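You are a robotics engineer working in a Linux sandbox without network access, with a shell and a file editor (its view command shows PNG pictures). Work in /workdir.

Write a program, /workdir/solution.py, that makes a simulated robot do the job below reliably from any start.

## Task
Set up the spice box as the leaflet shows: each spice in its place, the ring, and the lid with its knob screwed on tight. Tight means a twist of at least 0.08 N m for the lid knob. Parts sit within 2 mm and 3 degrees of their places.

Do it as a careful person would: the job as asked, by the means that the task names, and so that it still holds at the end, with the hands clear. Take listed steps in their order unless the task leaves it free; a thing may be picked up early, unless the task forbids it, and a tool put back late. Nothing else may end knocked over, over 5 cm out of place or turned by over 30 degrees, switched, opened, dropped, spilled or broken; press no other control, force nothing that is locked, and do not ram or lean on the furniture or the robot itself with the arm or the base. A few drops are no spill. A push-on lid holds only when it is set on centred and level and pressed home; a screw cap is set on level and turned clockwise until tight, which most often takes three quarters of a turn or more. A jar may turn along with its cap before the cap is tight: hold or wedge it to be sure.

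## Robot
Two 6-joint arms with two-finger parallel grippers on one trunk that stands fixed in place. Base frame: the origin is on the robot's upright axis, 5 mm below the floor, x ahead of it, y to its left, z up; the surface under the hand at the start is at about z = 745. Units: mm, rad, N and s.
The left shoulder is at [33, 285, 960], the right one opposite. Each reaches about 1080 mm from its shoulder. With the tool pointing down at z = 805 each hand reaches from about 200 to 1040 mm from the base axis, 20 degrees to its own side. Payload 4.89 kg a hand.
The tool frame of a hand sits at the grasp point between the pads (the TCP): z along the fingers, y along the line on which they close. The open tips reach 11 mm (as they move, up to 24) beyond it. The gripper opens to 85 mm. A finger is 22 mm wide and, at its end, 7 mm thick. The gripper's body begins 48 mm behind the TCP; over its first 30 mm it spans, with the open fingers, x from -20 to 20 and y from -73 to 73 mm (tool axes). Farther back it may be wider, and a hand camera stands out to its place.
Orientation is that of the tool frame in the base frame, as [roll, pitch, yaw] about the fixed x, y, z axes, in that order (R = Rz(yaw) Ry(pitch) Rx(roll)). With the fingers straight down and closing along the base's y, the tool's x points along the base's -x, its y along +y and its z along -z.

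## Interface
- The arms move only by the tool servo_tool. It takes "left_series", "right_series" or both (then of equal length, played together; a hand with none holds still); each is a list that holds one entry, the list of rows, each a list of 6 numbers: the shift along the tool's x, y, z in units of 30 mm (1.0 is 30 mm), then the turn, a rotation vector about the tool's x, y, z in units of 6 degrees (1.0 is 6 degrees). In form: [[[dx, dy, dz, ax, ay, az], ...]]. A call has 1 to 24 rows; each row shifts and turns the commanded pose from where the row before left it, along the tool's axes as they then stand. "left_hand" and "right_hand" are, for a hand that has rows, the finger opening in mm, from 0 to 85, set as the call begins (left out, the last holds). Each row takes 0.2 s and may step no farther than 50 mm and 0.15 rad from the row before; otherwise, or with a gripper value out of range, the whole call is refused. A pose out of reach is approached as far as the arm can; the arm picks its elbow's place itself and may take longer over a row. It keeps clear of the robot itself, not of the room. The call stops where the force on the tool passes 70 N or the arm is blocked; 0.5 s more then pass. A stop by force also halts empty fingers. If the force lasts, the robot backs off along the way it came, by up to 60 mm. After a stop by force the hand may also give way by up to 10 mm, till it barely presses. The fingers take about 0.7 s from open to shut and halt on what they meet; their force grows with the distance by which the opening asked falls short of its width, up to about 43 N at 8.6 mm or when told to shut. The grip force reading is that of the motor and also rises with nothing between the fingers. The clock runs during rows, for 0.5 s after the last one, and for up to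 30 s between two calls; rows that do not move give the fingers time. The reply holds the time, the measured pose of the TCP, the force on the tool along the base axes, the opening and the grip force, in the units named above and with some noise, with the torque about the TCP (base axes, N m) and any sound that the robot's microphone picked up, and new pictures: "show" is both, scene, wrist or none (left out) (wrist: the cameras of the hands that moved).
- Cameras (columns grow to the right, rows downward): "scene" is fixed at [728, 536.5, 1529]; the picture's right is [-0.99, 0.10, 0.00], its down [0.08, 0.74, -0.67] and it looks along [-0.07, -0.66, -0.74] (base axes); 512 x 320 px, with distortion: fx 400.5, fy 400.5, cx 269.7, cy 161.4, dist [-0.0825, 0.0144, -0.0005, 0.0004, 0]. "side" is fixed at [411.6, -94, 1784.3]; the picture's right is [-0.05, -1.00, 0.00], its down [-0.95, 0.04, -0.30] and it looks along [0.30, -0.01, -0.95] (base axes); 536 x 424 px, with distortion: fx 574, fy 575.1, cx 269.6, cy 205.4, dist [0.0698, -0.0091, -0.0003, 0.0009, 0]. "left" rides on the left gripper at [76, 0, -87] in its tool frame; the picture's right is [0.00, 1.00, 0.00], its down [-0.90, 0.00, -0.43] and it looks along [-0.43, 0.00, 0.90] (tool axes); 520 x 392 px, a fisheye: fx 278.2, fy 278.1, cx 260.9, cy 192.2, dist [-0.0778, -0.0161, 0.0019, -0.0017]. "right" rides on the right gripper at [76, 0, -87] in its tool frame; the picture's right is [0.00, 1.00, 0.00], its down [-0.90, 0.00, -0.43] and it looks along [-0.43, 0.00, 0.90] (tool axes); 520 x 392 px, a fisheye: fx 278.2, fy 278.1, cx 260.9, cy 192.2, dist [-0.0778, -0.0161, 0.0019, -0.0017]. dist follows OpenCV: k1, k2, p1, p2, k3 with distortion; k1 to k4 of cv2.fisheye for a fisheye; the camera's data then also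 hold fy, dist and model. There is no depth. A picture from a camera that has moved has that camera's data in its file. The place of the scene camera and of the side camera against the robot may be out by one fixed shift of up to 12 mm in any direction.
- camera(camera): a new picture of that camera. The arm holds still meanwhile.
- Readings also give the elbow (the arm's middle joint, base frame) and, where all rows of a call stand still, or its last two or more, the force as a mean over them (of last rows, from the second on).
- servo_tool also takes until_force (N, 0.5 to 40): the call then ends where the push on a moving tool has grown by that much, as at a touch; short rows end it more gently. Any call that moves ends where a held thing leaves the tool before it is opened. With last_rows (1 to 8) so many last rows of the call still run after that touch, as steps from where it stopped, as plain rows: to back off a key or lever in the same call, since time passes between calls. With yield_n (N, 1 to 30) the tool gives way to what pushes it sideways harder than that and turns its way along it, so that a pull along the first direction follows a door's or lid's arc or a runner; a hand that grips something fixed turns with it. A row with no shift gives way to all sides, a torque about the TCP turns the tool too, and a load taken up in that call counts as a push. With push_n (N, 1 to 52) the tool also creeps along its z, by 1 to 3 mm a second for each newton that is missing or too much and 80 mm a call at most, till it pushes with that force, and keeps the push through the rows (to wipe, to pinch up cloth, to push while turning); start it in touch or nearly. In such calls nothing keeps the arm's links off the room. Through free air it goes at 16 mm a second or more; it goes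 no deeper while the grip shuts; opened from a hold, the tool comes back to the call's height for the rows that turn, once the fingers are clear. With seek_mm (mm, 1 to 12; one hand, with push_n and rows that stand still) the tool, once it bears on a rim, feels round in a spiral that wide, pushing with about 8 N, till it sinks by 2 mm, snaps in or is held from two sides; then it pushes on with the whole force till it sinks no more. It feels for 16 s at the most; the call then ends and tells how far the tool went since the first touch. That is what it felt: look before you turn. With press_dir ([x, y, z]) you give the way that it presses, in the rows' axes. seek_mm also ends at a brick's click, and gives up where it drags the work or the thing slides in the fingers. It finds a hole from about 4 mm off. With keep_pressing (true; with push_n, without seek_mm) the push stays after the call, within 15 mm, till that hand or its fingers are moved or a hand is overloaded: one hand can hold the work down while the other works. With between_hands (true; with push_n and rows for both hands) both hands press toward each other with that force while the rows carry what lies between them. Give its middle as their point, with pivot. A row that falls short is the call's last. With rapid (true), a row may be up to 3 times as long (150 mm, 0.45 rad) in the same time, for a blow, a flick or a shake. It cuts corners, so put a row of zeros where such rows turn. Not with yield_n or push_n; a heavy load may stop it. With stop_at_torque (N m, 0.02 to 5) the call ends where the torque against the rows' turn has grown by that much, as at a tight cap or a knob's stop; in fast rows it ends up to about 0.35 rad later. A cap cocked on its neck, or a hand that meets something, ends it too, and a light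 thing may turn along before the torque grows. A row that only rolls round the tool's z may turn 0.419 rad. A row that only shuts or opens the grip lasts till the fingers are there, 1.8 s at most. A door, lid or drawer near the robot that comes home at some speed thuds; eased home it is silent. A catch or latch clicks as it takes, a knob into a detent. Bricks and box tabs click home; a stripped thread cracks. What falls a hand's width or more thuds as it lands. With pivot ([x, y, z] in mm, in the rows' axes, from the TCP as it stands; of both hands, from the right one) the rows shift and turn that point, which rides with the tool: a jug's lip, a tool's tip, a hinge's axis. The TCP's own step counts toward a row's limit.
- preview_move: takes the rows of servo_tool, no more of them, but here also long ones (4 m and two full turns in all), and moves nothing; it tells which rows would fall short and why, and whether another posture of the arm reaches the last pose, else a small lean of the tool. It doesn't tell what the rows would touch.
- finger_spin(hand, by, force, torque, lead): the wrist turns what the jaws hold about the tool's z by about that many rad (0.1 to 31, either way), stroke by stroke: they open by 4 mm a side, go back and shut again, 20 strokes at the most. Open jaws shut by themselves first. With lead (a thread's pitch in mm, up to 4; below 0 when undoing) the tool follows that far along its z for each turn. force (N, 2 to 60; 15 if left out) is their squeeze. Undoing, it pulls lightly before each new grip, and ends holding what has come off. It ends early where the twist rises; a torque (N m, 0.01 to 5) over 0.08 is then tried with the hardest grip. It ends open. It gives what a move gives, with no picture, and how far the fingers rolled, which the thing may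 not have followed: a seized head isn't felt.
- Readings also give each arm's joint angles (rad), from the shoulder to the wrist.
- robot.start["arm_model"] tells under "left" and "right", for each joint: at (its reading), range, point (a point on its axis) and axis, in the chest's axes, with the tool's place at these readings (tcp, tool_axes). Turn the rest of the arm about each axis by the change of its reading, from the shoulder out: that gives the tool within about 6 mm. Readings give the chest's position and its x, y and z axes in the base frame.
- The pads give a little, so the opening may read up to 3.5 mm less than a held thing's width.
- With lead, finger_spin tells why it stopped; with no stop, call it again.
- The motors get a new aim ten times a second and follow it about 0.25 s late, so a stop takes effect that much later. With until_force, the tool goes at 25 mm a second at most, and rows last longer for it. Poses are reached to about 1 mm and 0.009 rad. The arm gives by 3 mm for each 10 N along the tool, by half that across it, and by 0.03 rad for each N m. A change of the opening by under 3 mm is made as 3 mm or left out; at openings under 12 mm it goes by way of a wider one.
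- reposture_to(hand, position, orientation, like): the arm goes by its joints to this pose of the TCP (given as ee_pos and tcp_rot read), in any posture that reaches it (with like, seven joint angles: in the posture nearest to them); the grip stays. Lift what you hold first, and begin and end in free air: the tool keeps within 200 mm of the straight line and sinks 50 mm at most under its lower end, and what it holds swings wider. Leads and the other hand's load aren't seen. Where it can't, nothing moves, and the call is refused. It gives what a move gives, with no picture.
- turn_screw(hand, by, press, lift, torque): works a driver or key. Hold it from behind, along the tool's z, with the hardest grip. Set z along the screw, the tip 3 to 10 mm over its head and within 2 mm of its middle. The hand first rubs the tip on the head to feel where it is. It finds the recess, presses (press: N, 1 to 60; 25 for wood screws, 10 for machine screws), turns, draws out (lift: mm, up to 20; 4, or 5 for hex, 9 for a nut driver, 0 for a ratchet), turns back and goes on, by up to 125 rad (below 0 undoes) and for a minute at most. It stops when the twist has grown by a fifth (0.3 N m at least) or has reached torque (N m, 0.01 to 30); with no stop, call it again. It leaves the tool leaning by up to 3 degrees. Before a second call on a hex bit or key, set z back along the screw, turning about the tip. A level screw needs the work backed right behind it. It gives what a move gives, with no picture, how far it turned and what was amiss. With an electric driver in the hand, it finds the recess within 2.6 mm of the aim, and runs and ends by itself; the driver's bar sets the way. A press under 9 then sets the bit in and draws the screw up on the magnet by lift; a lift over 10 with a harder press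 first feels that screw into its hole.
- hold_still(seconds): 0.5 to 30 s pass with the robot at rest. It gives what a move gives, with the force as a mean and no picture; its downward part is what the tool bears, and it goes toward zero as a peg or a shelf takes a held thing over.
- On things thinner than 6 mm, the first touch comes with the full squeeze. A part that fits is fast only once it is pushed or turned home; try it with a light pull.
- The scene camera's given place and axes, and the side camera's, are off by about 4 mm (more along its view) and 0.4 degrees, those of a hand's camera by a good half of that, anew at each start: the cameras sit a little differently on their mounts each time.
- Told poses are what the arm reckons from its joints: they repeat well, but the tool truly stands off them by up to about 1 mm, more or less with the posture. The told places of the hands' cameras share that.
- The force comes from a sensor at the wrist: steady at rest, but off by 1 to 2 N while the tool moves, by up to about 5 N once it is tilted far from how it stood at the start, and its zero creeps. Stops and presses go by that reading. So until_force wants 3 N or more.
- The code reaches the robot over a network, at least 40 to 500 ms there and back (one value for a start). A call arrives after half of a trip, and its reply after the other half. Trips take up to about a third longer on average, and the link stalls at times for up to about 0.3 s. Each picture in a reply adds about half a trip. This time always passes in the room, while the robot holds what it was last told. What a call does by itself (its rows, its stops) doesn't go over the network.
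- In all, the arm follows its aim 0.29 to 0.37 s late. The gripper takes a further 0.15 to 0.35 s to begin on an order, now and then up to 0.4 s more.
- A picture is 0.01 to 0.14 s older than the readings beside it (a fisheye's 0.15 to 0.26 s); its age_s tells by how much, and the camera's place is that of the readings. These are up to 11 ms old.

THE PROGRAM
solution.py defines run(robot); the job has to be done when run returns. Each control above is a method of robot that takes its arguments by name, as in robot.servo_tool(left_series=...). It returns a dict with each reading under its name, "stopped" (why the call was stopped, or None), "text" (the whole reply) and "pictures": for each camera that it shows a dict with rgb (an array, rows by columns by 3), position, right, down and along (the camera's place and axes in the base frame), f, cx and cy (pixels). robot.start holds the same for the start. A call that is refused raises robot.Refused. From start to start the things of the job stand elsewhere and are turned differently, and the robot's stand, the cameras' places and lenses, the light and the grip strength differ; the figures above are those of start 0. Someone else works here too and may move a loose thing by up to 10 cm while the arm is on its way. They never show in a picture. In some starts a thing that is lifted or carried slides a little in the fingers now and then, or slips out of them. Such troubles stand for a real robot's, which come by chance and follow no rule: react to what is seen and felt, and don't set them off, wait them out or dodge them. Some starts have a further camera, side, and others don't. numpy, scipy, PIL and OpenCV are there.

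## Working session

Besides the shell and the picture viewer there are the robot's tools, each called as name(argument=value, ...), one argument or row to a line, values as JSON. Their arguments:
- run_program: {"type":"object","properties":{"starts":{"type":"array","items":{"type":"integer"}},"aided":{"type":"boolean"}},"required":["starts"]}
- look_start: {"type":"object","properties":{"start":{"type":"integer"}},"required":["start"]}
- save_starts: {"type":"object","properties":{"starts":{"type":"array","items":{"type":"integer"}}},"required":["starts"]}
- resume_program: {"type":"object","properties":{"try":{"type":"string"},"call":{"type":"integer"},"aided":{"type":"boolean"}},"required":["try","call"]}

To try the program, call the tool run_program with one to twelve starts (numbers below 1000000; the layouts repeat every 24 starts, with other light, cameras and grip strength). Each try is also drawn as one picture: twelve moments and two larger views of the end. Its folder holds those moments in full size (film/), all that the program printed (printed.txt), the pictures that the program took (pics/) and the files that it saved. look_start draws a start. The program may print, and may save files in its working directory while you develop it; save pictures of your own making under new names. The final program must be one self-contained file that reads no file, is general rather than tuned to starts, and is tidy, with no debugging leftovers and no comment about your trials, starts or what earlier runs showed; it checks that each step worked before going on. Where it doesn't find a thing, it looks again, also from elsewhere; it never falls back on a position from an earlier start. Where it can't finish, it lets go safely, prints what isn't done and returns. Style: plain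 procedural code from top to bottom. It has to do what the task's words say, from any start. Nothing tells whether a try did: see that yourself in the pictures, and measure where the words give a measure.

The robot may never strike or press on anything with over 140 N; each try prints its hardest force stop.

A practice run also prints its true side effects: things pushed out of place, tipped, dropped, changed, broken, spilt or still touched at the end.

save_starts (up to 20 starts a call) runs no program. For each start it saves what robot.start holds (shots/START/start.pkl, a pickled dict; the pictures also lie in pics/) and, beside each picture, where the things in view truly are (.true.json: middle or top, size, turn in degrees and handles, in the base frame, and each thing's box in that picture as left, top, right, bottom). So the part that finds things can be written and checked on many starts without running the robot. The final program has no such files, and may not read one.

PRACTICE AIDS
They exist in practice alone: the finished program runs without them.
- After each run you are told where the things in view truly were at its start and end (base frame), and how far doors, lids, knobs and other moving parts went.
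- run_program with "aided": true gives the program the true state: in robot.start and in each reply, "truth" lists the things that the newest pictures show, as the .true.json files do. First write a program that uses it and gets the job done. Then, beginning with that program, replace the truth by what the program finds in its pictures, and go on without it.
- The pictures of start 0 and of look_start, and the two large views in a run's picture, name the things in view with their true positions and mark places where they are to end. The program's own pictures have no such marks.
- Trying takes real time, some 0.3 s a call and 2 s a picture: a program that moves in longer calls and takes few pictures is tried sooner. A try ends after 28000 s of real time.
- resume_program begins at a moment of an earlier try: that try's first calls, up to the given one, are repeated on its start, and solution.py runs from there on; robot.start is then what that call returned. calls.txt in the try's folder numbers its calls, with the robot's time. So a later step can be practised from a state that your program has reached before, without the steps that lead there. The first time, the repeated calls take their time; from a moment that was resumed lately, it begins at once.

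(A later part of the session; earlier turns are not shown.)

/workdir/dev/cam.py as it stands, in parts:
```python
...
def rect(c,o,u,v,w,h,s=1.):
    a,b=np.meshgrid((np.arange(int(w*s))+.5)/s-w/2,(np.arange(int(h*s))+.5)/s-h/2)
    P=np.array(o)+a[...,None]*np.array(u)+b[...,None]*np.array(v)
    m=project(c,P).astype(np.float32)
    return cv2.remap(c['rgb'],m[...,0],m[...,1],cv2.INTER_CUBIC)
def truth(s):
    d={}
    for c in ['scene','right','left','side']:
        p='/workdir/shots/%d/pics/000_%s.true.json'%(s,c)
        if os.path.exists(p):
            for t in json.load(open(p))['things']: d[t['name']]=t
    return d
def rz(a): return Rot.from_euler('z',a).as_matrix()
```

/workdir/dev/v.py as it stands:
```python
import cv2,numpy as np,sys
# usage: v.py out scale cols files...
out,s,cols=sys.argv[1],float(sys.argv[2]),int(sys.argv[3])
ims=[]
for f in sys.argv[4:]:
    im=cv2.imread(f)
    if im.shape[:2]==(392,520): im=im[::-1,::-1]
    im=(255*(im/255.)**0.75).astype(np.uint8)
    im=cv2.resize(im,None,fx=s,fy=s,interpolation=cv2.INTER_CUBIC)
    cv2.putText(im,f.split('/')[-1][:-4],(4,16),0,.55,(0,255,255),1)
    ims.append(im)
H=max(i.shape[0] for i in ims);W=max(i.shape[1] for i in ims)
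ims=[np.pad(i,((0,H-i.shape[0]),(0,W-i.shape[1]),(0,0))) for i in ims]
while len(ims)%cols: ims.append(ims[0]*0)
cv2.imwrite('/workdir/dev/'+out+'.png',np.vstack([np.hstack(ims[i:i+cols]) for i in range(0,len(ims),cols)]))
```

View /workdir/dev/a.png

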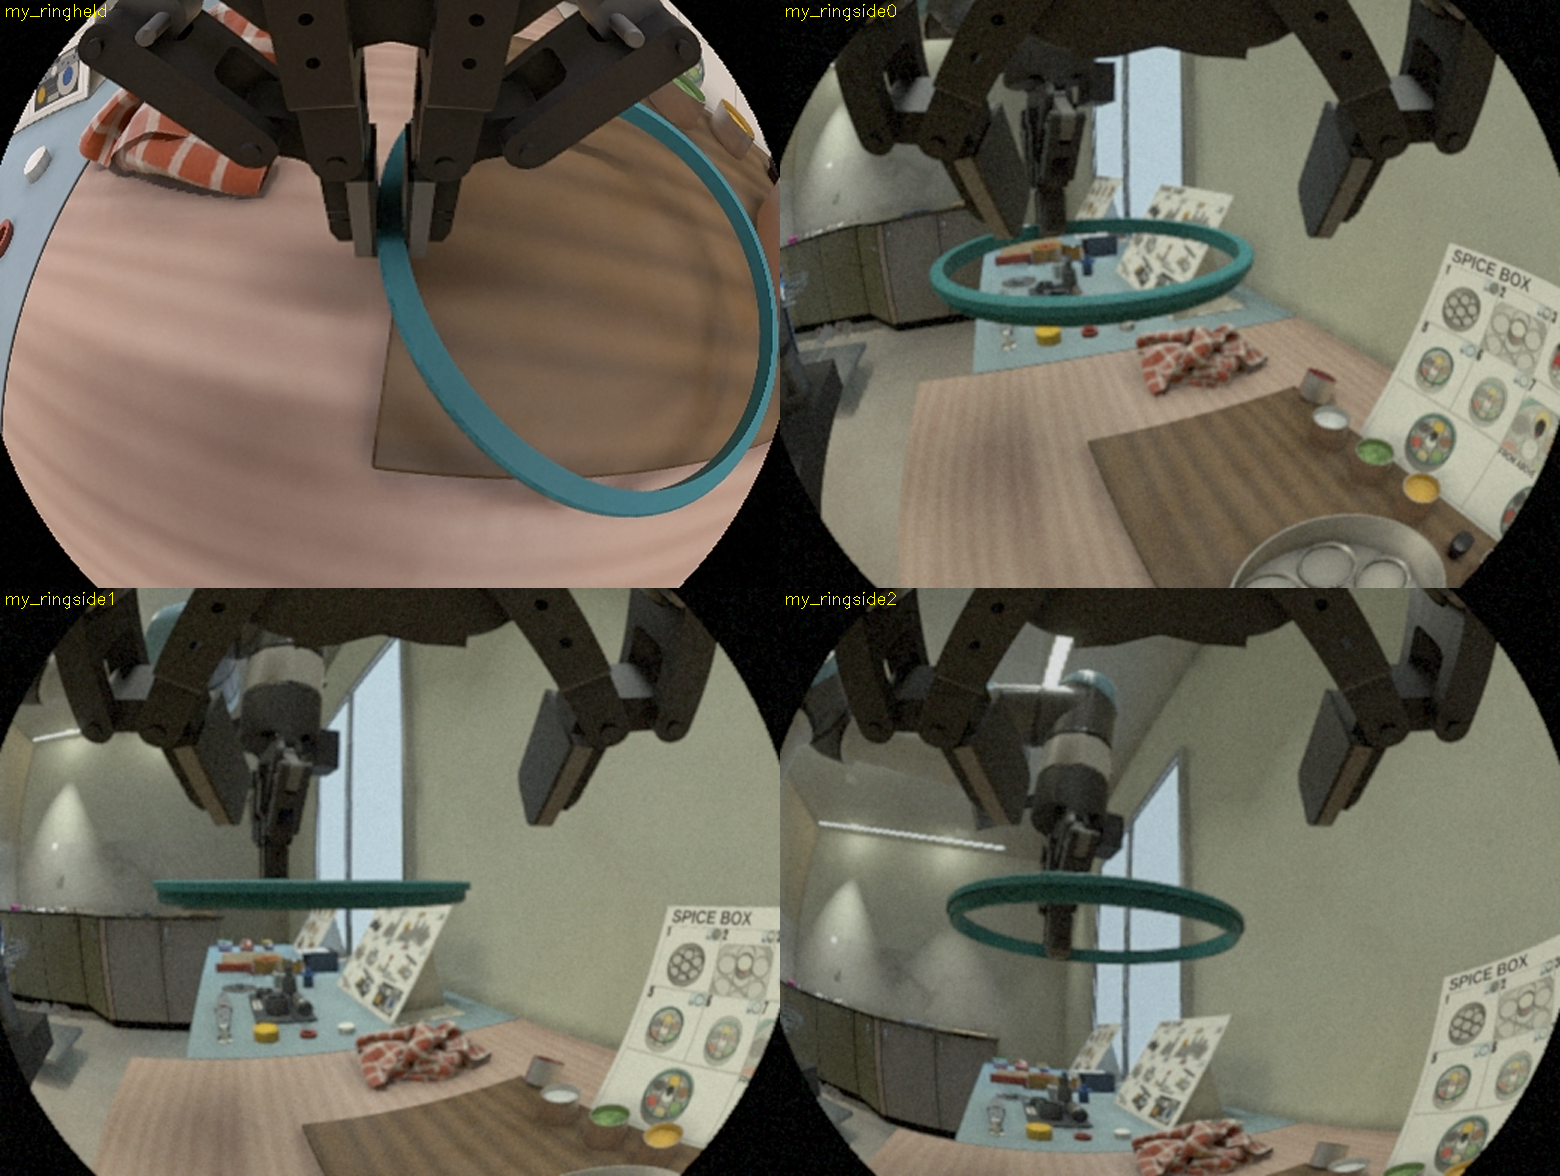

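```bash
cd /workdir; cat > dev/t1.py <<'E'
import sys; sys.path.insert(0,'/workdir/dev')
from cam import *
T=truth(3); t=T['spice tin']; B=rz(np.radians(t['yaw']+90))
ims=[]
for n in ['tin90','tin50']:
    c=pickle.load(open('runs/004_start3/%s.pkl'%n,'rb'))['pictures']['right']
    o=np.array(t['centre']); o[2]=747+8
    im=rect(c,o,B@[0,-1,0],B@[-1,0,0],220,220,4)[:,:,::-1].copy()
    for k in range(7):
        q=np.array([0,0]) if k==6 else 62*np.array([np.sin(k*np.pi/3),np.cos(k*np.pi/3)])
        for a in np.arange(0,6.28,0.2):
            for r,col in((27,(0,0,255)),(30,(255,0,0))):
                x=(q+r*np.array([np.cos(a),np.sin(a)])+110)*4
                cv2.circle(im,(int(x[0]),int(x[1])),1,col,-1)
    ims.append(im)
cv2.imwrite('dev/a.png',np.hstack(ims))
E
python3 dev/t1.py
```

```text
(no output)
```

View /workdir/dev/a.png

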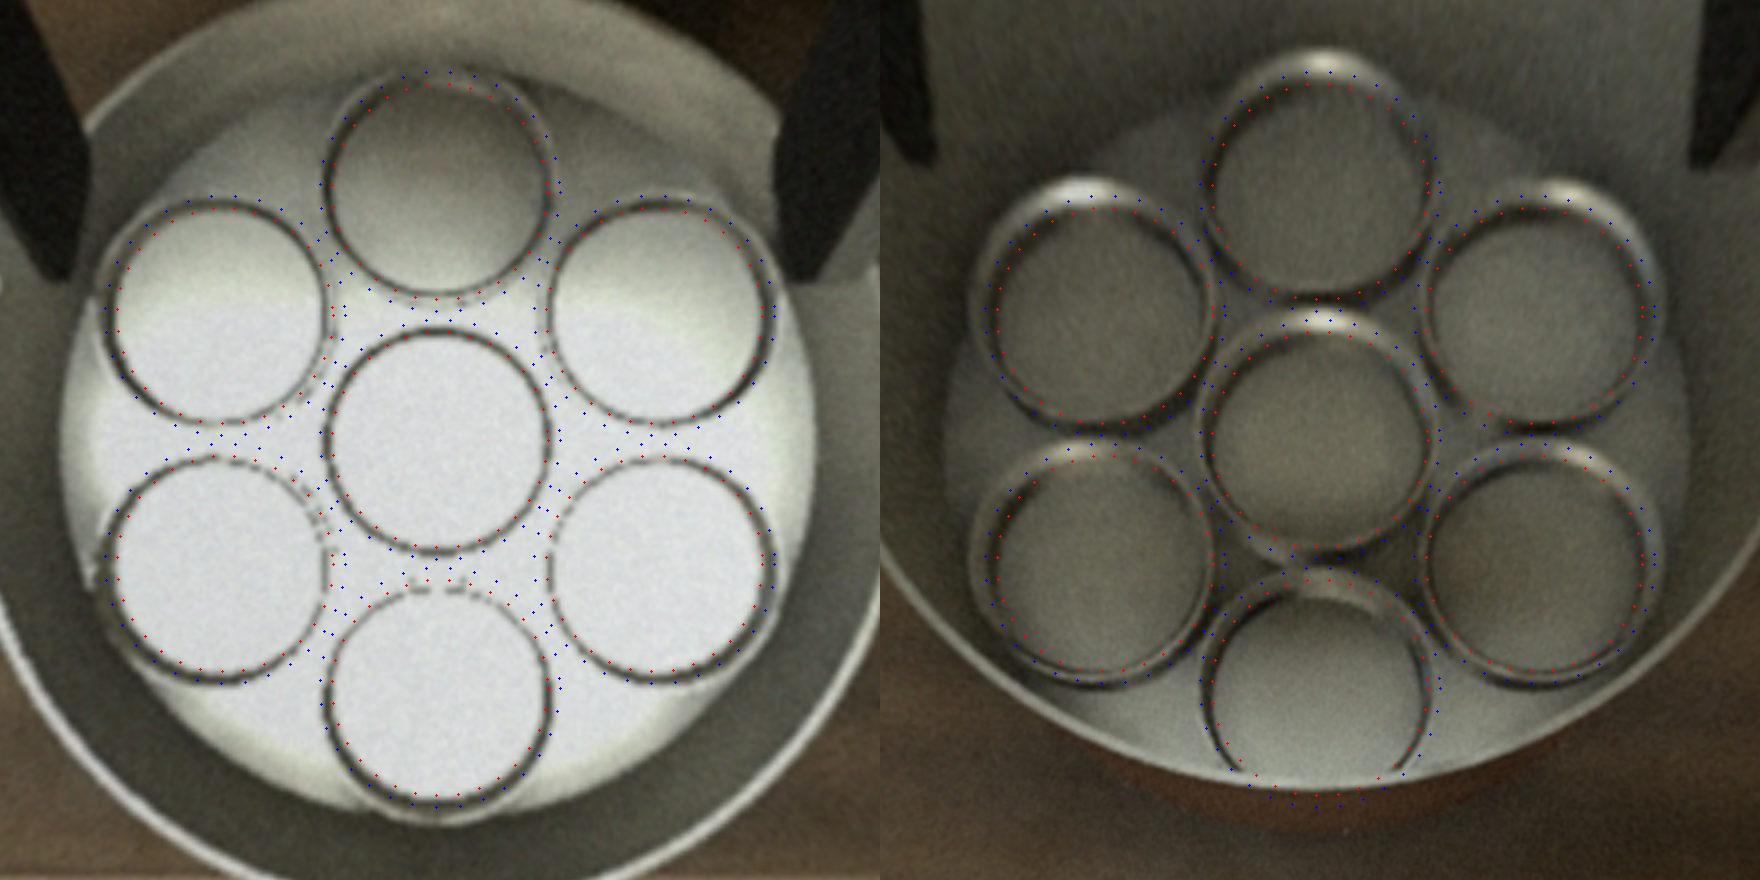

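```bash
cd /workdir; cat > dev/lib1.py <<'E'
import numpy as np, cv2, pickle
from scipy.spatial.transform import Rotation as Rot
DOWN=np.diag([-1.,1.,-1.])
S={'cmd':{},'n':0}
def rz(a): return Rot.from_euler('z',a).as_matrix()
def ry(a): return Rot.from_euler('y',a).as_matrix()
def rx(a): return Rot.from_euler('x',a).as_matrix()
def tip(w): return 11+np.sqrt(57.5**2-(37-(85.4-w)/2)**2)-44
def pose(h):
    r=S['r']; return np.array(r[h+'_ee_pos'],float), Rot.from_euler('xyz',r[h+'_tcp_rot']).as_matrix()
def rows_to(p,R,p1,R1,step=40,turn=0.14,n=1):
    w=Rot.from_matrix(R.T@R1).as_rotvec()
    n=int(max(n,np.ceil(np.linalg.norm(p1-p)/step),np.ceil(np.linalg.norm(w)/turn)))
    rows=[];Rc=R
    for i in range(n):
        rows.append([*map(float,Rc.T@(p1-p)/n/30),*map(float,np.degrees(w/n)/6)])
        Rc=Rc@Rot.from_rotvec(w/n).as_matrix()
    return rows
def servo(robot,h,rows,opening=None,**kw):
    for i in range(0,len(rows),24):
        a={h+'_series':[rows[i:i+24]]}
        if opening is not None: a[h+'_hand']=float(opening)
        S['r']=robot.servo_tool(**a,**kw)
        if S['r']['stopped']: print('STOP',S['r']['stopped']); break
    return S['r']
def show(tag,h):
    r=S['r']; p,R=pose(h)
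    print(tag,h[0],'t',r['t'],p,np.round(np.degrees(Rot.from_matrix(R@DOWN.T).as_rotvec()),1),'F',r.get(h+'_mean force',r[h+'_ft_force']),'T',r[h+'_ft_torque'],'op',r[h+'_opening'],r[h+'_grip_force'],[ (k,r[k]) for k in r if 'sound' in k or 'hear' in k])
def move(robot,h,p1,R1=None,opening=None,step=40,turn=0.14,n=1,rest=0,**kw):
    p,R=S['cmd'].get(h) or pose(h)
    R1=R if R1 is None else R1; p1=np.array(p1,float)
    r=servo(robot,h,rows_to(p,R,p1,R1,step,turn,n)+[[0.]*6]*rest,opening,**kw)
    p,R=pose(h)
    if r['stopped'] or kw or np.linalg.norm(p-p1)>3: S['cmd'][h]=(p,R)
    else: S['cmd'][h]=(p1+0.4*(p-p1),R1@Rot.from_rotvec(0.4*Rot.from_matrix(R1.T@R).as_rotvec()).as_matrix())
    show('move err %s'%np.round(p-p1,1),h)
    return r
def grip(robot,h,w,n=1):
    servo(robot,h,[[0.]*6]*n,w); show('grip %s'%w,h)
CAMP=np.array([76,0,-87.]); CAMA=np.array([-0.4305,0,0.9026])
def cam_pose(target,dist,elev,yaw):
    R=rz(yaw)@ry(elev-np.arctan2(0.9026,0.4305))@DOWN
    return np.array(target)-dist*(R@CAMA)-R@CAMP,R
def snap(robot,cam,name):
    r=robot.camera(camera=cam)
    S['n']+=1; name='%02d_%s'%(S['n'],name)
    r['state']={k:v for k,v in S['r'].items() if k!='pictures'}
    pickle.dump(r,open(name+'.pkl','wb'))
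    cv2.imwrite('my_'+name+'.png',r['pictures'][cam]['rgb'][:,:,::-1])
    return r
def things(r):
    t=r['truth']
    if isinstance(t,dict): t=t['things']
    return {x['name']:x for x in t}
def extra(r):
    print('   TEXT',[l for l in r['text'].split('\n') if not l.startswith(('left','right','chest','t:'))])
E
cat dev/lib1.py > solution.py; cat >> solution.py <<'E'
def run(robot):
    S['r']=robot.start
    T=things(robot.start)
    t=T['spice tin']; yaw=np.radians(t['yaw']+90); tc=np.array(t['centre']); zb=t['foot_top_z'][0]; B=rz(yaw)
    PARK={'left':[450,420,1050],'right':[450,-480,1050]}
    last=None
    for name,ang,h in [('salt',None,'left'),('chilli',120,'left'),('mustard',60,'right'),('turmeric',0,'right'),('clove',-60,'right'),('cardamom',-120,'right'),('coriander',180,'right')]:
        if h!=last:
            o='left' if h=='right' else 'right'
            move(robot,o,PARK[o],DOWN); last=h
        print('=====',name)
        c=np.array(T[name+' cup']['centre'])
        if ang is None: seat=tc.copy(); a=0; off=0
        else:
            seat=tc+B@rz(np.radians(ang))@[63.3,0,0]
            a=(ang+90)%180-90; off=4 if a==ang else -4
        R=B@DOWN; zt=zb+38-17+tip(52)
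        g=np.array([c[0],c[1],zt])+B@[off,0,0]
        move(robot,h,g+[0,0,70],R,70,rest=2); snap(robot,h,name+'_above')
        move(robot,h,g,R,step=15,rest=2); snap(robot,h,name+'_pre')
        grip(robot,h,40,2)
        move(robot,h,g+[0,0,70],R,step=15,rest=2); snap(robot,h,name+'_held')
        Rz=B@rz(np.radians(a)); R=Rz@DOWN
        g=np.array([seat[0],seat[1],zt])+Rz@[off,0,0]
        move(robot,h,g+[0,0,70],R,step=30,rest=2); snap(robot,h,name+'_over')
        move(robot,h,g+[0,0,18],R,step=15,rest=2); snap(robot,h,name+'_low')
        r=move(robot,h,g+[0,0,-3],R,step=2,until_force=4); extra(r)
        print('   height over board',pose(h)[0][2]-zt)
        grip(robot,h,57,2)
        snap(robot,h,name+'_set')
        move(robot,h,g+[0,0,70],R,step=15,rest=2); r=snap(robot,h,name+'_done')
        print(things(r)[name+' cup'],seat,things(r)['spice tin']['centre'])
    move(robot,'right',PARK['right'],DOWN)
    print('===== ring')
    c=np.array(T['sealing ring']['centre']); h='left'; R=B@DOWN
    g=c+B@[0,93.5,0]; g[2]=zb+24.4+2
    move(robot,h,g+[0,0,70],R,24,rest=2); snap(robot,h,'ring_above')
    move(robot,h,g,R,step=10,rest=2); snap(robot,h,'ring_pre')
    grip(robot,h,0,2)
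    move(robot,h,g+[0,0,75],R,step=15,rest=2); snap(robot,h,'ring_held')
    g=tc+B@[0,93.5,0]; g[2]=zb+24.4+2
    move(robot,h,g+[0,0,75],R,step=30,rest=2); snap(robot,h,'ring_over')
    move(robot,h,g+[0,0,58],R,step=10,rest=2); snap(robot,h,'ring_low')
    r=move(robot,h,g+[0,0,38],R,step=2,until_force=5); extra(r)
    print('   height over board',pose(h)[0][2]-g[2]); r=snap(robot,h,'ring_set'); print(things(r)['sealing ring'])
    grip(robot,h,20,2)
    move(robot,h,g+[0,0,130],R,step=15,rest=2); r=snap(robot,h,'ring_done'); print(things(r)['sealing ring'],things(r)['spice tin'])
    move(robot,'left',PARK['left'],DOWN)
    print('===== lid')
    c=np.array(T['glazed lid']['centre']); h='right'
    g=c.copy(); g[2]=zb+33+24.4-10
    move(robot,h,g+[0,0,70],R,24,rest=2); snap(robot,h,'lid_above')
    move(robot,h,g+[0,0,15],R,step=10,rest=2); snap(robot,h,'lid_pre')
    r=move(robot,h,g+[0,0,-15],R,step=2,until_force=4); extra(r)
    print('tip over board',pose(h)[0][2]-tip(24)-zb)
    snap(robot,h,'lid_touch')
E
```

```text
(no output)
```

run_program(
  starts=[10],
  aided=true,
)

```text
start 10: the program ran to its end; ended at 190 s after 138 calls; force stops 0; side effects: spice lid is still touched; picture: runs/006_start10/film.png
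truly, at the start (base frame, mm): spice tin middle [678.0, -89.0, 776.0], turned -90.0 degrees; salt cup middle [847.0, 135.0, 769.0], turned 90.0 degrees; turmeric cup middle [846.0, -35.0, 769.0], turned 90.0 degrees; mustard cup middle [844.0, -290.0, 769.0], turned 90.0 degrees; chilli cup middle [848.0, 220.0, 769.0], turned 90.0 degrees; coriander cup middle [878.0, -418.0, 769.0], turned 109.0 degrees; cardamom cup middle [847.0, 50.0, 769.0], turned 90.0 degrees; clove cup middle [830.0, -177.0, 769.0], turned -173.0 degrees; sealing ring middle [657.0, 189.0, 756.0], turned 37.0 degrees; glazed lid middle [676.0, -354.0, 767.0], turned 89.0 degrees; lid knob middle [824.0, -107.0, 764.0], turned -80.0 degrees; spice board middle [730.0, -89.0, 745.0], turned -90.0 degrees; napkin middle [781.0, 400.0, 766.0], its own corners [[904.0, 357.0, 741.0], [781.0, 388.0, 741.0], [715.0, 345.0, 741.0], [808.0, 501.0, 743.0]], 20% lying open; spice box leaflet middle [992.0, -91.0, 873.0], turned -90.0 degrees; pump cover middle [571.0, 616.0, 753.0], turned 90.0 degrees; pump impeller middle [486.0, 617.0, 756.0], turned 110.0 degrees
truly, at the end (base frame, mm): spice tin middle [678.0, -89.0, 776.0], turned -90.0 degrees; salt cup middle [678.0, -89.0, 773.0], turned 90.0 degrees; turmeric cup middle [742.0, -89.0, 773.0], turned 90.0 degrees; mustard cup middle [710.0, -34.0, 773.0], turned 149.0 degrees; chilli cup middle [646.0, -33.0, 773.0], turned 30.0 degrees; coriander cup middle [614.0, -89.0, 773.0], turned 108.0 degrees; cardamom cup middle [646.0, -144.0, 773.0], turned 152.0 degrees; clove cup middle [710.0, -145.0, 773.0], turned 128.0 degrees; sealing ring middle [678.0, -89.0, 801.0], turned 37.0 degrees; glazed lid middle [676.0, -354.0, 767.0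], turned 89.0 degrees; lid knob middle [824.0, -107.0, 764.0], turned -80.0 degrees; spice board middle [730.0, -89.0, 745.0], turned -90.0 degrees; spice box leaflet middle [992.0, -91.0, 873.0], turned -90.0 degrees; bearing ring middle [656.0, 616.0, 745.0], turned 90.0 degrees; napkin middle [781.0, 400.0, 766.0], its own corners [[904.0, 357.0, 741.0], [781.0, 388.0, 741.0], [715.0, 345.0, 741.0], [808.0, 501.0, 743.0]], 20% lying open
5 30.7 []
move err [-0.3 -0.4  0.5] l t 167.0 [656.7 282.1 851.9] [-0.1  0.2  0. ] F [-0.06, 0.14, -0.23] T [-0.03, 0.0, -0.02] op 8.5 30.6 []
move err [-1.2 -0.3  0.3] l t 170.3 [676.8   4.2 851.7] [ 0.  -0.2 -0. ] F [-0.03, 0.08, -0.14] T [0.0, 0.02, -0.02] op 8.5 30.6 []
move err [-0.7 -0.4 -0.1] l t 172.1 [677.3   4.1 834.3] [ 0.  -0.2 -0. ] F [0.27, 0.33, 0.01] T [-0.03, 0.0, 0.0] op 8.5 31.1 []
STOP stopped in row 7 (left hand): the force on the tool changed by as much as was asked; the commanded pose now lies on the row's line, as far along as the tool got
move err [-0.2 -0.2 12.3] l t 174.3 [677.8   4.3 826.7] [ 0.  -0.2 -0. ] F [-0.2, -0.2, 0.8] T [0.05, -0.03, -0.01] op 8.5 31.0 []
   TEXT ["stopped in row 7 (left hand): the force on the tool changed by as much as was asked; the commanded pose now lies on the row's line, as far along as the tool got"]
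   height over board 50.30000000000007
{'name': 'sealing ring', 'centre': [678.0, -89.0, 805.0], 'size': [196.0, 196.0, 12.0], 'yaw': 37.0, 'tilt': 1, 'foot_top_z': [796.0, 814.0]}
grip 20 l t 176.1 [677.8   4.3 826.7] [ 0.  -0.2 -0. ] F [-0.3, -0.05, 0.16] T [0.05, -0.06, 0.0] op 20.4 0.1 []
move err [ 0.4 -0.5 -0.3] l t 178.4 [678.4   4.  906.1] [ 0.1  0.1 -0. ] F [-0.06, -0.02, -0.12] T [0.01, -0.02, -0.03] op 20.4 0.1 []
{'name': 'sealing ring', 'centre': [678.0, -89.0, 801.0], 'size': [196.0, 196.0, 12.0], 'yaw': 37.0, 'tilt': 0, 'foot_top_z': [795.0, 807.0]} {'name': 'spice tin', 'centre': [678.0, -89.0, 776.0], 'size': [196.0, 196.0, 52.0], 'yaw': -90.0, 'tilt': 0, 'foot_top_z': [750.0, 802.0]}
move err [0.1 0.5 0.1] l t 181.9 [ 450.1  420.5 1050.1] [-0.1 -0.   0. ] F [0.3, -0.6, 0.2] T [0.1, 0.03, -0.02] op 20.4 0.1 []
===== lid
move err [-1.   0.4  0.1] r t 184.6 [ 675.  -353.6  867.5] [-0.1  0.2  0.1] F [0.71, 0.24, -0.35] T [-0.02, 0.0, -0.02] op 23.7 0.0 []
move err [-0.2 -0.4 -0.2] r t 187.2 [ 675.8 -354.4  812.2] [-0.1  0.2  0.1] F [0.29, 0.17, 0.28] T [-0.01, 0.06, -0.01] op 23.7 0.0 []
STOP stopped in row 11 (right hand): the force on the tool changed by as much as was asked; the commanded pose now lies on the row's line, as far along as the tool got
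move err [ 0.  -0.2 12.7] r t 190.2 [ 676.  -354.2  795.1] [-0.1  0.2  0.1] F [0.1, 0.2, 0.4] T [-0.01, 0.02, 0.0] op 23.7 0.4 []
   TEXT ["stopped in row 11 (right hand): the force on the tool changed by as much as was asked; the commanded pose now lies on the row's line, as far along as the tool got"]
tip over board 20.946172481626377
```

```bash
cd /workdir/runs; cat $(ls -d */ | tail -1)printed.txt | cut -c1-210
```

```text
move err [-0.4  0.4  0.3] r t 2.5 [ 449.6 -479.6 1050.3] [ 0.2 -0.2  0.1] F [0.2, 0.5, -0.2] T [-0.07, 0.04, 0.0] op 85.2 0.0 []
===== salt
move err [-0.6 -0.7 -0.6] l t 5.4 [846.4 134.3 861.2] [-0.  -0.   0.1] F [0.49, -0.01, -0.15] T [0.0, -0.01, 0.0] op 70.5 0.0 []
move err [ 0.4  0.3 -0.3] l t 7.8 [847.4 135.3 791.5] [-0.  -0.   0.1] F [-0.14, 0.16, 0.56] T [-0.02, -0.03, 0.01] op 70.5 0.0 []
grip 40 l t 9.7 [847.4 135.2 791.7] [-0.1 -0.   0.1] F [-0.32, 0.0, 0.67] T [-0.1, 0.0, 0.01] op 52.0 30.8 []
move err [ 0.   0.4 -0.5] l t 11.8 [847.  135.4 861.3] [-0.  -0.   0.1] F [-0.17, -0.12, -0.66] T [0.03, -0.03, -0.02] op 52.0 31.1 []
move err [-0.2  0.6 -0.3] l t 15.2 [677.8 -88.4 861.5] [-0.  -0.   0.1] F [-0.1, -0.16, -0.17] T [0.01, 0.02, 0.0] op 52.0 30.8 []
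move err [-0.7  0.1 -0.3] l t 17.3 [677.3 -88.9 809.5] [-0.  -0.   0.1] F [0.26, 0.01, -0.21] T [-0.01, 0.07, 0.01] op 52.0 30.8 []
STOP stopped in row 10 (left hand): the force on the tool changed by as much as was asked; the commanded pose now lies on the row's line, as far along as the tool got
move err [-0.3  0.2  6.8] l t 20.0 [677.7 -88.8 795.6] [-0.1 -0.   0.1] F [0.2, 0.5, 0.5] T [-0.07, 0.0, 0.01] op 52.0 31.3 []
   TEXT ["stopped in row 10 (left hand): the force on the tool changed by as much as was asked; the commanded pose now lies on the row's line, as far along as the tool got"]
   height over board 3.8026022934194543
grip 57 l t 21.6 [677.7 -88.8 795.6] [-0.1 -0.   0.1] F [0.08, 0.33, 0.29] T [-0.03, 0.01, 0.01] op 57.2 0.0 []
move err [-0.1  0.  -0.5] l t 23.9 [677.9 -89.  861.3] [-0.1  0.  -0.4] F [-0.05, 0.07, -0.28] T [-0.04, -0.06, -0.01] op 57.2 0.2 []
{'name': 'salt cup', 'centre': [678.0, -89.0, 773.0], 'size': [52.0, 52.0, 38.0], 'yaw': 90.0, 'tilt': 0, 'foot_top_z': [754.0, 792.0]} [678. -89. 776.] [678.0, -89.0, 776.0]
===== chilli
move err [ 0.3 -0.4  0.3] l t 27.1 [844.3 219.6 862.1] [ 0.2 -0.1  0. ] F [0.15, 0.28, 0.3] T [0.03, 0.02, -0.01] op 69.9 0.1 []
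move err [ 0.6 -0.8  0.9] l t 29.4 [844.6 219.2 792.7] [ 0.3 -0.1  0. ] F [0.11, -0.05, 0.25] T [0.03, -0.01, 0.01] op 69.9 0.1 []
grip 40 l t 31.1 [844.6 219.4 792.9] [ 0.3 -0.1  0. ] F [-0.08, 0.21, 0.76] T [0.05, -0.01, 0.0] op 52.0 30.6 []
move err [0.6 0.3 0.2] l t 33.2 [844.6 220.3 862. ] [-0.2 -0.   0. ] F [-0.51, -0.05, -0.4] T [0.03, -0.09, -0.01] op 52.0 30.4 []
move err [-0.6  0.3  0.6] l t 36.8 [643.8 -30.4 862.4] [ -0.1  -0.2 -60.3] F [0.09, 0.31, -0.51] T [-0.05, 0.01, 0.0] op 52.0 30.9 []
move err [-0.1  0.2  0.5] l t 38.9 [644.2 -30.5 810.3] [ -0.1  -0.1 -59.9] F [0.59, 0.49, -0.17] T [-0.06, 0.09, 0.01] op 52.0 30.2 []
STOP stopped in row 9 (left hand): the force on the tool changed by as much as was asked; the commanded pose now lies on the row's line, as far along as the tool got
move err [0.2 0.2 8.2] l t 41.6 [644.6 -30.5 797. ] [ -0.1  -0.1 -59.9] F [0.5, 0.3, 1.5] T [-0.02, 0.0, 0.0] op 52.0 30.3 []
   TEXT ["stopped in row 9 (left hand): the force on the tool changed by as much as was asked; the commanded pose now lies on the row's line, as far along as the tool got"]
   height over board 5.202602293419432
grip 57 l t 43.2 [644.5 -30.5 797. ] [ -0.1  -0.1 -59.9] F [0.35, 0.0, 0.7] T [0.01, 0.08, 0.01] op 57.2 0.1 []
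move err [-0.2  0.2  0.1] l t 45.5 [644.1 -30.5 861.9] [ -0.1  -0.1 -59.9] F [-0.06, 0.23, 0.02] T [0.0, -0.01, -0.01] op 57.2 0.0 []
{'name': 'chilli cup', 'centre': [646.0, -33.0, 773.0], 'size': [52.0, 52.0, 38.0], 'yaw': 30.0, 'tilt': 0, 'foot_top_z': [754.0, 792.0]} [646.35       -34.18059194 776.        ] [678.0, -89.0, 776.0]
move err [1.  0.6 1.8] l t 49.3 [ 451.   420.6 1051.8] [ 0.1  0.1 -0.4] F [0.4, 0.0, 0.3] T [0.01, 0.04, -0.01] op 57.2 0.1 []
===== mustard
move err [-0.5  0.5 -0.7] r t 52.8 [ 847.5 -289.5  861.1] [0.  0.  0.1] F [0.61, 0.24, -0.05] T [-0.01, -0.02, -0.01] op 70.5 0.1 []
move err [-0.1  0.2  0. ] r t 55.1 [ 847.9 -289.8  791.8] [0.  0.  0.1] F [0.23, -0.11, 0.35] T [0.03, 0.05, 0.0] op 70.5 0.1 []
grip 40 r t 57.0 [ 847.9 -289.8  792. ] [0. 0. 0.] F [0.21, 0.13, 0.65] T [0.0, 0.06, 0.0] op 52.0 30.5 []
move err [-0.2 -0.1 -0.1] r t 59.2 [ 847.8 -290.1  861.7] [0.  0.  0.1] F [0.02, -0.08, -0.77] T [0.07, 0.02, -0.02] op 52.0 31.0 []
move err [ 0.8  0.8 -0.1] r t 62.5 [712.4 -29.9 861.7] [ 0.4  0.1 59.8] F [0.06, 0.07, -0.76] T [0.06, 0.0, 0.0] op 52.0 31.0 []
move err [ 0.2 -0.4 -0.3] r t 64.6 [711.9 -31.1 809.5] [-0.1  0.4 59.8] F [0.25, 0.03, -0.62] T [0.02, 0.04, 0.0] op 52.0 31.0 []
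STOP stopped in row 7 (right hand): the force on the tool changed by as much as was asked; the commanded pose now lies on the row's line, as far along as the tool got
move err [ 0.6  0.1 13.6] r t 66.8 [712.2 -30.6 802.4] [-0.   0.5 59.8] F [0.4, 0.4, -0.7] T [0.04, 0.04, -0.02] op 52.0 30.7 []
   TEXT ["stopped in row 7 (right hand): the force on the tool changed by as much as was asked; the commanded pose now lies on the row's line, as far along as the tool got"]
   height over board 10.602602293419409
grip 57 r t 68.4 [712.1 -30.6 802.4] [-0.4  0.1 60.3] F [0.03, 0.09, -0.26] T [0.02, 0.02, -0.01] op 57.2 0.0 []
move err [-0.5 -0.3 -0.5] r t 70.5 [711.1 -31.  861.3] [-0.1 -0.3 60.3] F [-0.12, 0.28, -0.59] T [-0.04, -0.04, -0.01] op 57.2 0.0 []
{'name': 'mustard cup', 'centre': [710.0, -34.0, 773.0], 'size': [52.0, 52.0, 38.0], 'yaw': 149.0, 'tilt': 0, 'foot_top_z': [754.0, 792.0]} [709.65       -34.18059194 776.        ] [678.0, -89.0, 776.0]
===== turmeric
move err [-0.5 -0.3  0.9] r t 73.5 [849.5 -35.3 862.7] [ 0.3 -0.2  0.1] F [0.13, 0.1, 0.08] T [-0.02, -0.02, -0.01] op 69.9 0.1 []
move err [ 0.   0.3 -0.2] r t 75.8 [850.  -34.7 791.6] [-0.1 -0.   0.2] F [0.08, -0.01, 0.2] T [-0.01, 0.01, 0.01] op 69.9 0.0 []
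grip 40 r t 77.7 [850.  -34.6 791.8] [-0.1 -0.   0.2] F [-0.18, 0.18, 0.7] T [0.05, 0.01, 0.02] op 52.0 31.3 []
move err [ 0.   0.1 -0.2] r t 79.8 [850.  -34.9 861.6] [-0.1 -0.   0.2] F [0.05, 0.07, -0.72] T [-0.01, 0.04, -0.02] op 52.0 31.1 []
move err [-0.8  0.2 -0.7] r t 82.0 [744.5 -88.8 861.1] [-0.  -0.2 -0.3] F [0.12, 0.01, -0.74] T [-0.02, 0.1, 0.0] op 52.0 30.8 []
move err [-0.5  0.6  0.1] r t 84.3 [744.8 -88.4 809.9] [-0.  -0.2 -0.3] F [0.25, 0.26, -0.64] T [-0.01, 0.01, -0.01] op 52.0 31.3 []
STOP stopped in row 10 (right hand): the force on the tool changed by as much as was asked; the commanded pose now lies on the row's line, as far along as the tool got
move err [0.4 0.6 7.1] r t 87.2 [745.7 -88.4 795.9] [-0.  -0.2  0.2] F [0.5, -0.1, 0.9] T [0.02, 0.05, 0.01] op 52.0 31.3 []
   TEXT ["stopped in row 10 (right hand): the force on the tool changed by as much as was asked; the commanded pose now lies on the row's line, as far along as the tool got"]
   height over board 4.102602293419409
grip 57 r t 88.5 [745.7 -88.4 795.9] [-0.  -0.2  0.2] F [0.36, -0.09, 0.61] T [0.04, 0.04, 0.0] op 57.2 0.1 []
move err [-0.3 -0.3 -0.4] r t 90.8 [745.  -89.3 861.4] [0.1 0.2 0.2] F [0.07, 0.14, -0.34] T [0.0, 0.04, -0.01] op 57.2 0.0 []
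{'name': 'turmeric cup', 'centre': [742.0, -89.0, 773.0], 'size': [52.0, 52.0, 38.0], 'yaw': 90.0, 'tilt': 0, 'foot_top_z': [754.0, 792.0]} [741.3 -89.  776. ] [678.0, -89.0, 776.0]
===== clove
move err [ 0.2 -0.6 -0.3] r t 93.0 [ 834.2 -177.6  861.5] [ 0.2  0.2 -0.3] F [0.4, 0.03, 0.06] T [-0.03, 0.04, -0.01] op 70.5 0.1 []
move err [-0.2 -0.4 -0.1] r t 95.3 [ 833.8 -177.4  791.7] [ 0.1  0.2 -0.3] F [0.04, 0.03, 0.15] T [0.01, -0.01, 0.01] op 69.9 0.0 []
grip 40 r t 97.2 [ 833.8 -177.4  791.9] [0.1 0.2 0.2] F [0.16, 0.16, 0.48] T [-0.03, 0.04, 0.0] op 51.6 31.1 []
move err [-0.4 -0.4  0. ] r t 99.3 [ 833.6 -177.4  861.8] [0.1 0.2 0.2] F [0.15, 0.25, -0.91] T [-0.03, 0.08, -0.02] op 51.6 30.8 []
move err [-0.1 -0.5  0. ] r t 102.3 [ 711.5 -147.8  861.8] [ -0.1  -0.1 -60. ] F [0.32, 0.16, -0.6] T [-0.06, 0.09, -0.01] op 51.6 30.5 []
move err [-0.1 -0.7 -0.4] r t 104.4 [ 711.5 -148.   809.4] [ -0.1  -0.1 -60. ] F [0.54, 0.22, -0.61] T [-0.03, 0.09, 0.0] op 51.6 30.5 []
STOP stopped in row 9 (right hand): the force on the tool changed by as much as was asked; the commanded pose now lies on the row's line, as far along as the tool got
move err [ 0.1 -0.8  7.3] r t 107.2 [ 711.7 -148.1  796.1] [ -0.   0. -60.] F [0.3, 0.2, 0.9] T [-0.02, 0.05, 0.0] op 51.6 30.8 []
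   TEXT ["stopped in row 9 (right hand): the force on the tool changed by as much as was asked; the commanded pose now lies on the row's line, as far along as the tool got"]
   height over board 4.302602293419454
grip 57 r t 108.7 [ 711.7 -148.1  796.1] [ -0.1  -0.1 -60. ] F [0.41, 0.08, 0.36] T [-0.04, 0.07, 0.0] op 56.8 0.1 []
move err [ 0.6  0.4 -0.4] r t 111.0 [ 712.3 -146.9  861.4] [ -0.1  -0.1 -60. ] F [0.06, 0.28, -0.28] T [-0.06, 0.02, -0.01] op 56.8 0.1 []
{'name': 'clove cup', 'centre': [710.0, -145.0, 773.0], 'size': [52.0, 52.0, 38.0], 'yaw': 128.0, 'tilt': 0, 'foot_top_z': [754.0, 792.0]} [ 709.65       -143.81940806  776.        ] [678.0, -89.0, 776.0]
===== cardamom
move err [-0.7  0.  -0.9] r t 114.0 [842.3  50.  860.9] [-0.1  0.1  0. ] F [-0.07, 0.04, 0.38] T [-0.03, -0.01, -0.02] op 69.9 0.0 []
move err [ 0.3  0.  -0.1] r t 116.3 [843.3  50.  791.7] [-0.1  0.1 -0.1] F [0.43, 0.2, -0.12] T [-0.02, 0.07, -0.01] op 69.9 0.1 []
grip 40 r t 118.0 [843.3  50.  791.9] [-0.1  0.1 -0.1] F [0.42, 0.35, 0.31] T [-0.05, 0.05, -0.01] op 52.0 30.4 []
move err [ 0.4  0.1 -0.3] r t 120.2 [843.4  50.1 861.5] [-0.1  0.1 -0.1] F [-0.1, -0.07, -0.71] T [0.0, 0.03, -0.02] op 52.0 31.1 []
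move err [ 0.5  0.2 -0.5] r t 123.6 [ 644.9 -147.1  861.3] [-0.3 -0.2 59.8] F [0.19, -0.13, -0.86] T [-0.04, 0.09, -0.01] op 52.0 31.2 []
move err [ 0.2 -0.3 -0.6] r t 125.7 [ 644.6 -147.6  809.2] [-0.2 -0.1 59.8] F [0.53, 0.0, -0.74] T [0.01, 0.06, -0.02] op 52.0 31.2 []
STOP stopped in row 7 (right hand): the force on the tool changed by as much as was asked; the commanded pose now lies on the row's line, as far along as the tool got
move err [ 0.4  1.  12.4] r t 127.9 [ 644.8 -146.3  801.2] [-0.1 -0.  60.3] F [-0.3, 1.3, -0.5] T [0.05, 0.07, -0.01] op 52.0 30.5 []
   TEXT ["stopped in row 7 (right hand): the force on the tool changed by as much as was asked; the commanded pose now lies on the row's line, as far along as the tool got"]
   height over board 9.402602293419477
grip 57 r t 129.4 [ 644.5 -147.4  801. ] [-0.1 -0.  60.4] F [0.18, 0.44, -0.2] T [0.01, 0.04, -0.01] op 57.2 0.0 []
move err [-0.4 -1.4 -0.2] r t 131.7 [ 644.  -148.7  861.6] [ 0.2  0.1 59.8] F [0.23, 0.17, -0.43] T [-0.02, 0.05, -0.02] op 57.2 0.0 []
{'name': 'cardamom cup', 'centre': [646.0, -144.0, 773.0], 'size': [52.0, 52.0, 38.0], 'yaw': 152.0, 'tilt': 0, 'foot_top_z': [754.0, 792.0]} [ 646.35       -143.81940806  776.        ] [678.0, -89.0, 776.0]
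===== coriander
move err [-0.3 -1.1 -0.7] r t 134.9 [ 873.7 -419.1  861.1] [ 0.2 -0.1  0.1] F [0.8, -0.15, -0.12] T [0.02, 0.03, -0.01] op 69.9 0.1 []
move err [-0.1 -0.5  0. ] r t 137.2 [ 873.9 -418.5  791.8] [ 0.2 -0.1  0.1] F [0.38, 0.22, 0.19] T [-0.05, 0.09, 0.0] op 69.9 0.1 []
grip 40 r t 138.9 [ 873.9 -418.5  792.1] [ 0.1 -0.2  0.1] F [0.41, 0.14, 0.7] T [-0.07, 0.05, 0.0] op 51.6 30.6 []
move err [-0.4 -0.2  0.2] r t 141.1 [ 873.6 -418.2  862. ] [-0.2  0.4 -0.4] F [0.01, 0.1, -0.92] T [-0.05, 0.01, -0.02] op 51.6 30.5 []
move err [ 0.2 -0.  -0.6] r t 145.4 [610.9 -89.  861.2] [0.2 0.1 0.1] F [0.18, 0.33, -0.47] T [0.03, 0.05, -0.02] op 51.6 31.1 []
move err [-0.1 -0.3  0.2] r t 147.5 [610.6 -89.3 810. ] [-0.  -0.3  0.1] F [0.3, -0.03, -0.57] T [0.01, 0.06, 0.01] op 51.6 31.5 []
STOP stopped in row 8 (right hand): the force on the tool changed by as much as was asked; the commanded pose now lies on the row's line, as far along as the tool got
move err [-0.8  0.7 11.3] r t 149.9 [609.9 -88.3 800.1] [-0.  -0.3  0.1] F [0.3, 0.9, -1.2] T [-0.01, 0.08, 0.0] op 51.6 30.4 []
   TEXT ["stopped in row 8 (right hand): the force on the tool changed by as much as was asked; the commanded pose now lies on the row's line, as far along as the tool got"]
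   height over board 8.302602293419454
grip 57 r t 151.4 [610.8 -88.4 800.7] [-0.  -0.3  0.1] F [0.13, 0.48, -0.46] T [-0.03, 0.06, -0.02] op 57.6 0.0 []
move err [ 0.6 -0.4  0.4] r t 153.8 [611.3 -89.4 862.2] [0.2 0.1 0.1] F [0.38, 0.02, -0.08] T [-0.02, 0.09, -0.02] op 57.6 0.1 []
{'name': 'coriander cup', 'centre': [614.0, -89.0, 773.0], 'size': [52.0, 52.0, 38.0], 'yaw': 108.0, 'tilt': 0, 'foot_top_z': [754.0, 792.0]} [614.7 -89.  776. ] [678.0, -89.0, 776.0]
move err [0.3 1.  1.8] r t 157.1 [ 450.3 -479.  1051.8] [0.4 0.  0.1] F [0.6, 0.2, -0.3] T [-0.04, 0.09, -0.01] op 57.6 0.0 []
===== ring
move err [ 0.3 -0.7 -0.4] l t 160.0 [657.3 281.8 846. ] [ 0.3  0.2 -0.5] F [0.58, -0.18, 0.1] T [0.02, 0.0, -0.02] op 24.1 0.0 []
move err [-0.2 -0.3 -0.3] l t 162.7 [656.8 282.2 776.1] [0.3 0.2 0.1] F [0.61, 0.0, 0.4] T [-0.07, 0.08, -0.01] op 24.1 0.0 []
grip 0 l t 164.7 [656.8 282.1 776.3] [0.2 0.2 0. ] F [0.49, 0.1, 0.5] T [-0.04, 0.09, 0.03] op 8.5 30.7 []
move err [-0.3 -0.4  0.5] l t 167.0 [656.7 282.1 851.9] [-0.1  0.2  0. ] F [-0.06, 0.14, -0.23] T [-0.03, 0.0, -0.02] op 8.5 30.6 []
move err [-1.2 -0.3  0.3] l t 170.3 [676.8   4.2 851.7] [ 0.  -0.2 -0. ] F [-0.03, 0.08, -0.14] T [0.0, 0.02, -0.02] op 8.5 30.6 []
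move err [-0.7 -0.4 -0.1] l t 172.1 [677.3   4.1 834.3] [ 0.  -0.2 -0. ] F [0.27, 0.33, 0.01] T [-0.03, 0.0, 0.0] op 8.5 31.1 []
STOP stopped in row 7 (left hand): the force on the tool changed by as much as was asked; the commanded pose now lies on the row's line, as far along as the tool got
move err [-0.2 -0.2 12.3] l t 174.3 [677.8   4.3 826.7] [ 0.  -0.2 -0. ] F [-0.2, -0.2, 0.8] T [0.05, -0.03, -0.01] op 8.5 31.0 []
   TEXT ["stopped in row 7 (left hand): the force on the tool changed by as much as was asked; the commanded pose now lies on the row's line, as far along as the tool got"]
   height over board 50.30000000000007
{'name': 'sealing ring', 'centre': [678.0, -89.0, 805.0], 'size': [196.0, 196.0, 12.0], 'yaw': 37.0, 'tilt': 1, 'foot_top_z': [796.0, 814.0]}
grip 20 l t 176.1 [677.8   4.3 826.7] [ 0.  -0.2 -0. ] F [-0.3, -0.05, 0.16] T [0.05, -0.06, 0.0] op 20.4 0.1 []
move err [ 0.4 -0.5 -0.3] l t 178.4 [678.4   4.  906.1] [ 0.1  0.1 -0. ] F [-0.06, -0.02, -0.12] T [0.01, -0.02, -0.03] op 20.4 0.1 []
{'name': 'sealing ring', 'centre': [678.0, -89.0, 801.0], 'size': [196.0, 196.0, 12.0], 'yaw': 37.0, 'tilt': 0, 'foot_top_z': [795.0, 807.0]} {'name': 'spice tin', 'centre': [678.0, -89.0, 776.0], 'size': [196.
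move err [0.1 0.5 0.1] l t 181.9 [ 450.1  420.5 1050.1] [-0.1 -0.   0. ] F [0.3, -0.6, 0.2] T [0.1, 0.03, -0.02] op 20.4 0.1 []
===== lid
move err [-1.   0.4  0.1] r t 184.6 [ 675.  -353.6  867.5] [-0.1  0.2  0.1] F [0.71, 0.24, -0.35] T [-0.02, 0.0, -0.02] op 23.7 0.0 []
move err [-0.2 -0.4 -0.2] r t 187.2 [ 675.8 -354.4  812.2] [-0.1  0.2  0.1] F [0.29, 0.17, 0.28] T [-0.01, 0.06, -0.01] op 23.7 0.0 []
STOP stopped in row 11 (right hand): the force on the tool changed by as much as was asked; the commanded pose now lies on the row's line, as far along as the tool got
move err [ 0.  -0.2 12.7] r t 190.2 [ 676.  -354.2  795.1] [-0.1  0.2  0.1] F [0.1, 0.2, 0.4] T [-0.01, 0.02, 0.0] op 23.7 0.4 []
   TEXT ["stopped in row 11 (right hand): the force on the tool changed by as much as was asked; the commanded pose now lies on the row's line, as far along as the tool got"]
tip over board 20.946172481626377
```

```bash
cd /workdir/runs/006_start10; ls my_* | tr '\n' ' '; tail -3 calls.txt; python3 /workdir/dev/v.py a 1.15 3 my_01* my_02* my_03* my_04* my_05* my_07* my_36* my_37* my_39* ;  python3 /workdir/dev/v.py b 1.15 3 my_40* my_47* my_49* my_50* my_54* my_56* my_57* my_58* my_59*
```

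```text
my_01_salt_above.png my_02_salt_pre.png my_03_salt_held.png my_04_salt_over.png my_05_salt_low.png my_06_salt_set.png my_07_salt_done.png my_08_chilli_above.png my_09_chilli_pre.png my_10_chilli_held.png my_11_chilli_over.png my_12_chilli_low.png my_13_chilli_set.png my_14_chilli_done.png my_15_mustard_above.png my_16_mustard_pre.png my_17_mustard_held.png my_18_mustard_over.png my_19_mustard_low.png my_20_mustard_set.png my_21_mustard_done.png my_22_turmeric_above.png my_23_turmeric_pre.png my_24_turmeric_held.png my_25_turmeric_over.png my_26_turmeric_low.png my_27_turmeric_set.png my_28_turmeric_done.png my_29_clove_above.png my_30_clove_pre.png my_31_clove_held.png my_32_clove_over.png my_33_clove_low.png my_34_clove_set.png my_35_clove_done.png my_36_cardamom_above.png my_37_cardamom_pre.png my_38_cardamom_held.png my_39_cardamom_over.png my_40_cardamom_low.png my_41_cardamom_set.png my_42_cardamom_done.png my_43_coriander_above.png my_44_coriander_pre.png my_45_coriander_held.png my_46_coriander_over.png my_47_coriander_low.png my_48_coriander_set.png my_49_coriander_done.png my_50_ring_above.png my_51_ring_pre.png my_52_ring_held.png my_53_ring_over.png my_54_ring_low.png my_55_ring_set.png my_56_ring_done.png my_57_lid_above.png my_58_lid_pre.png my_59_lid_touch.png 136 187.3 s camera
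137 190.2 s servo_tool
138 190.3 s camera
```

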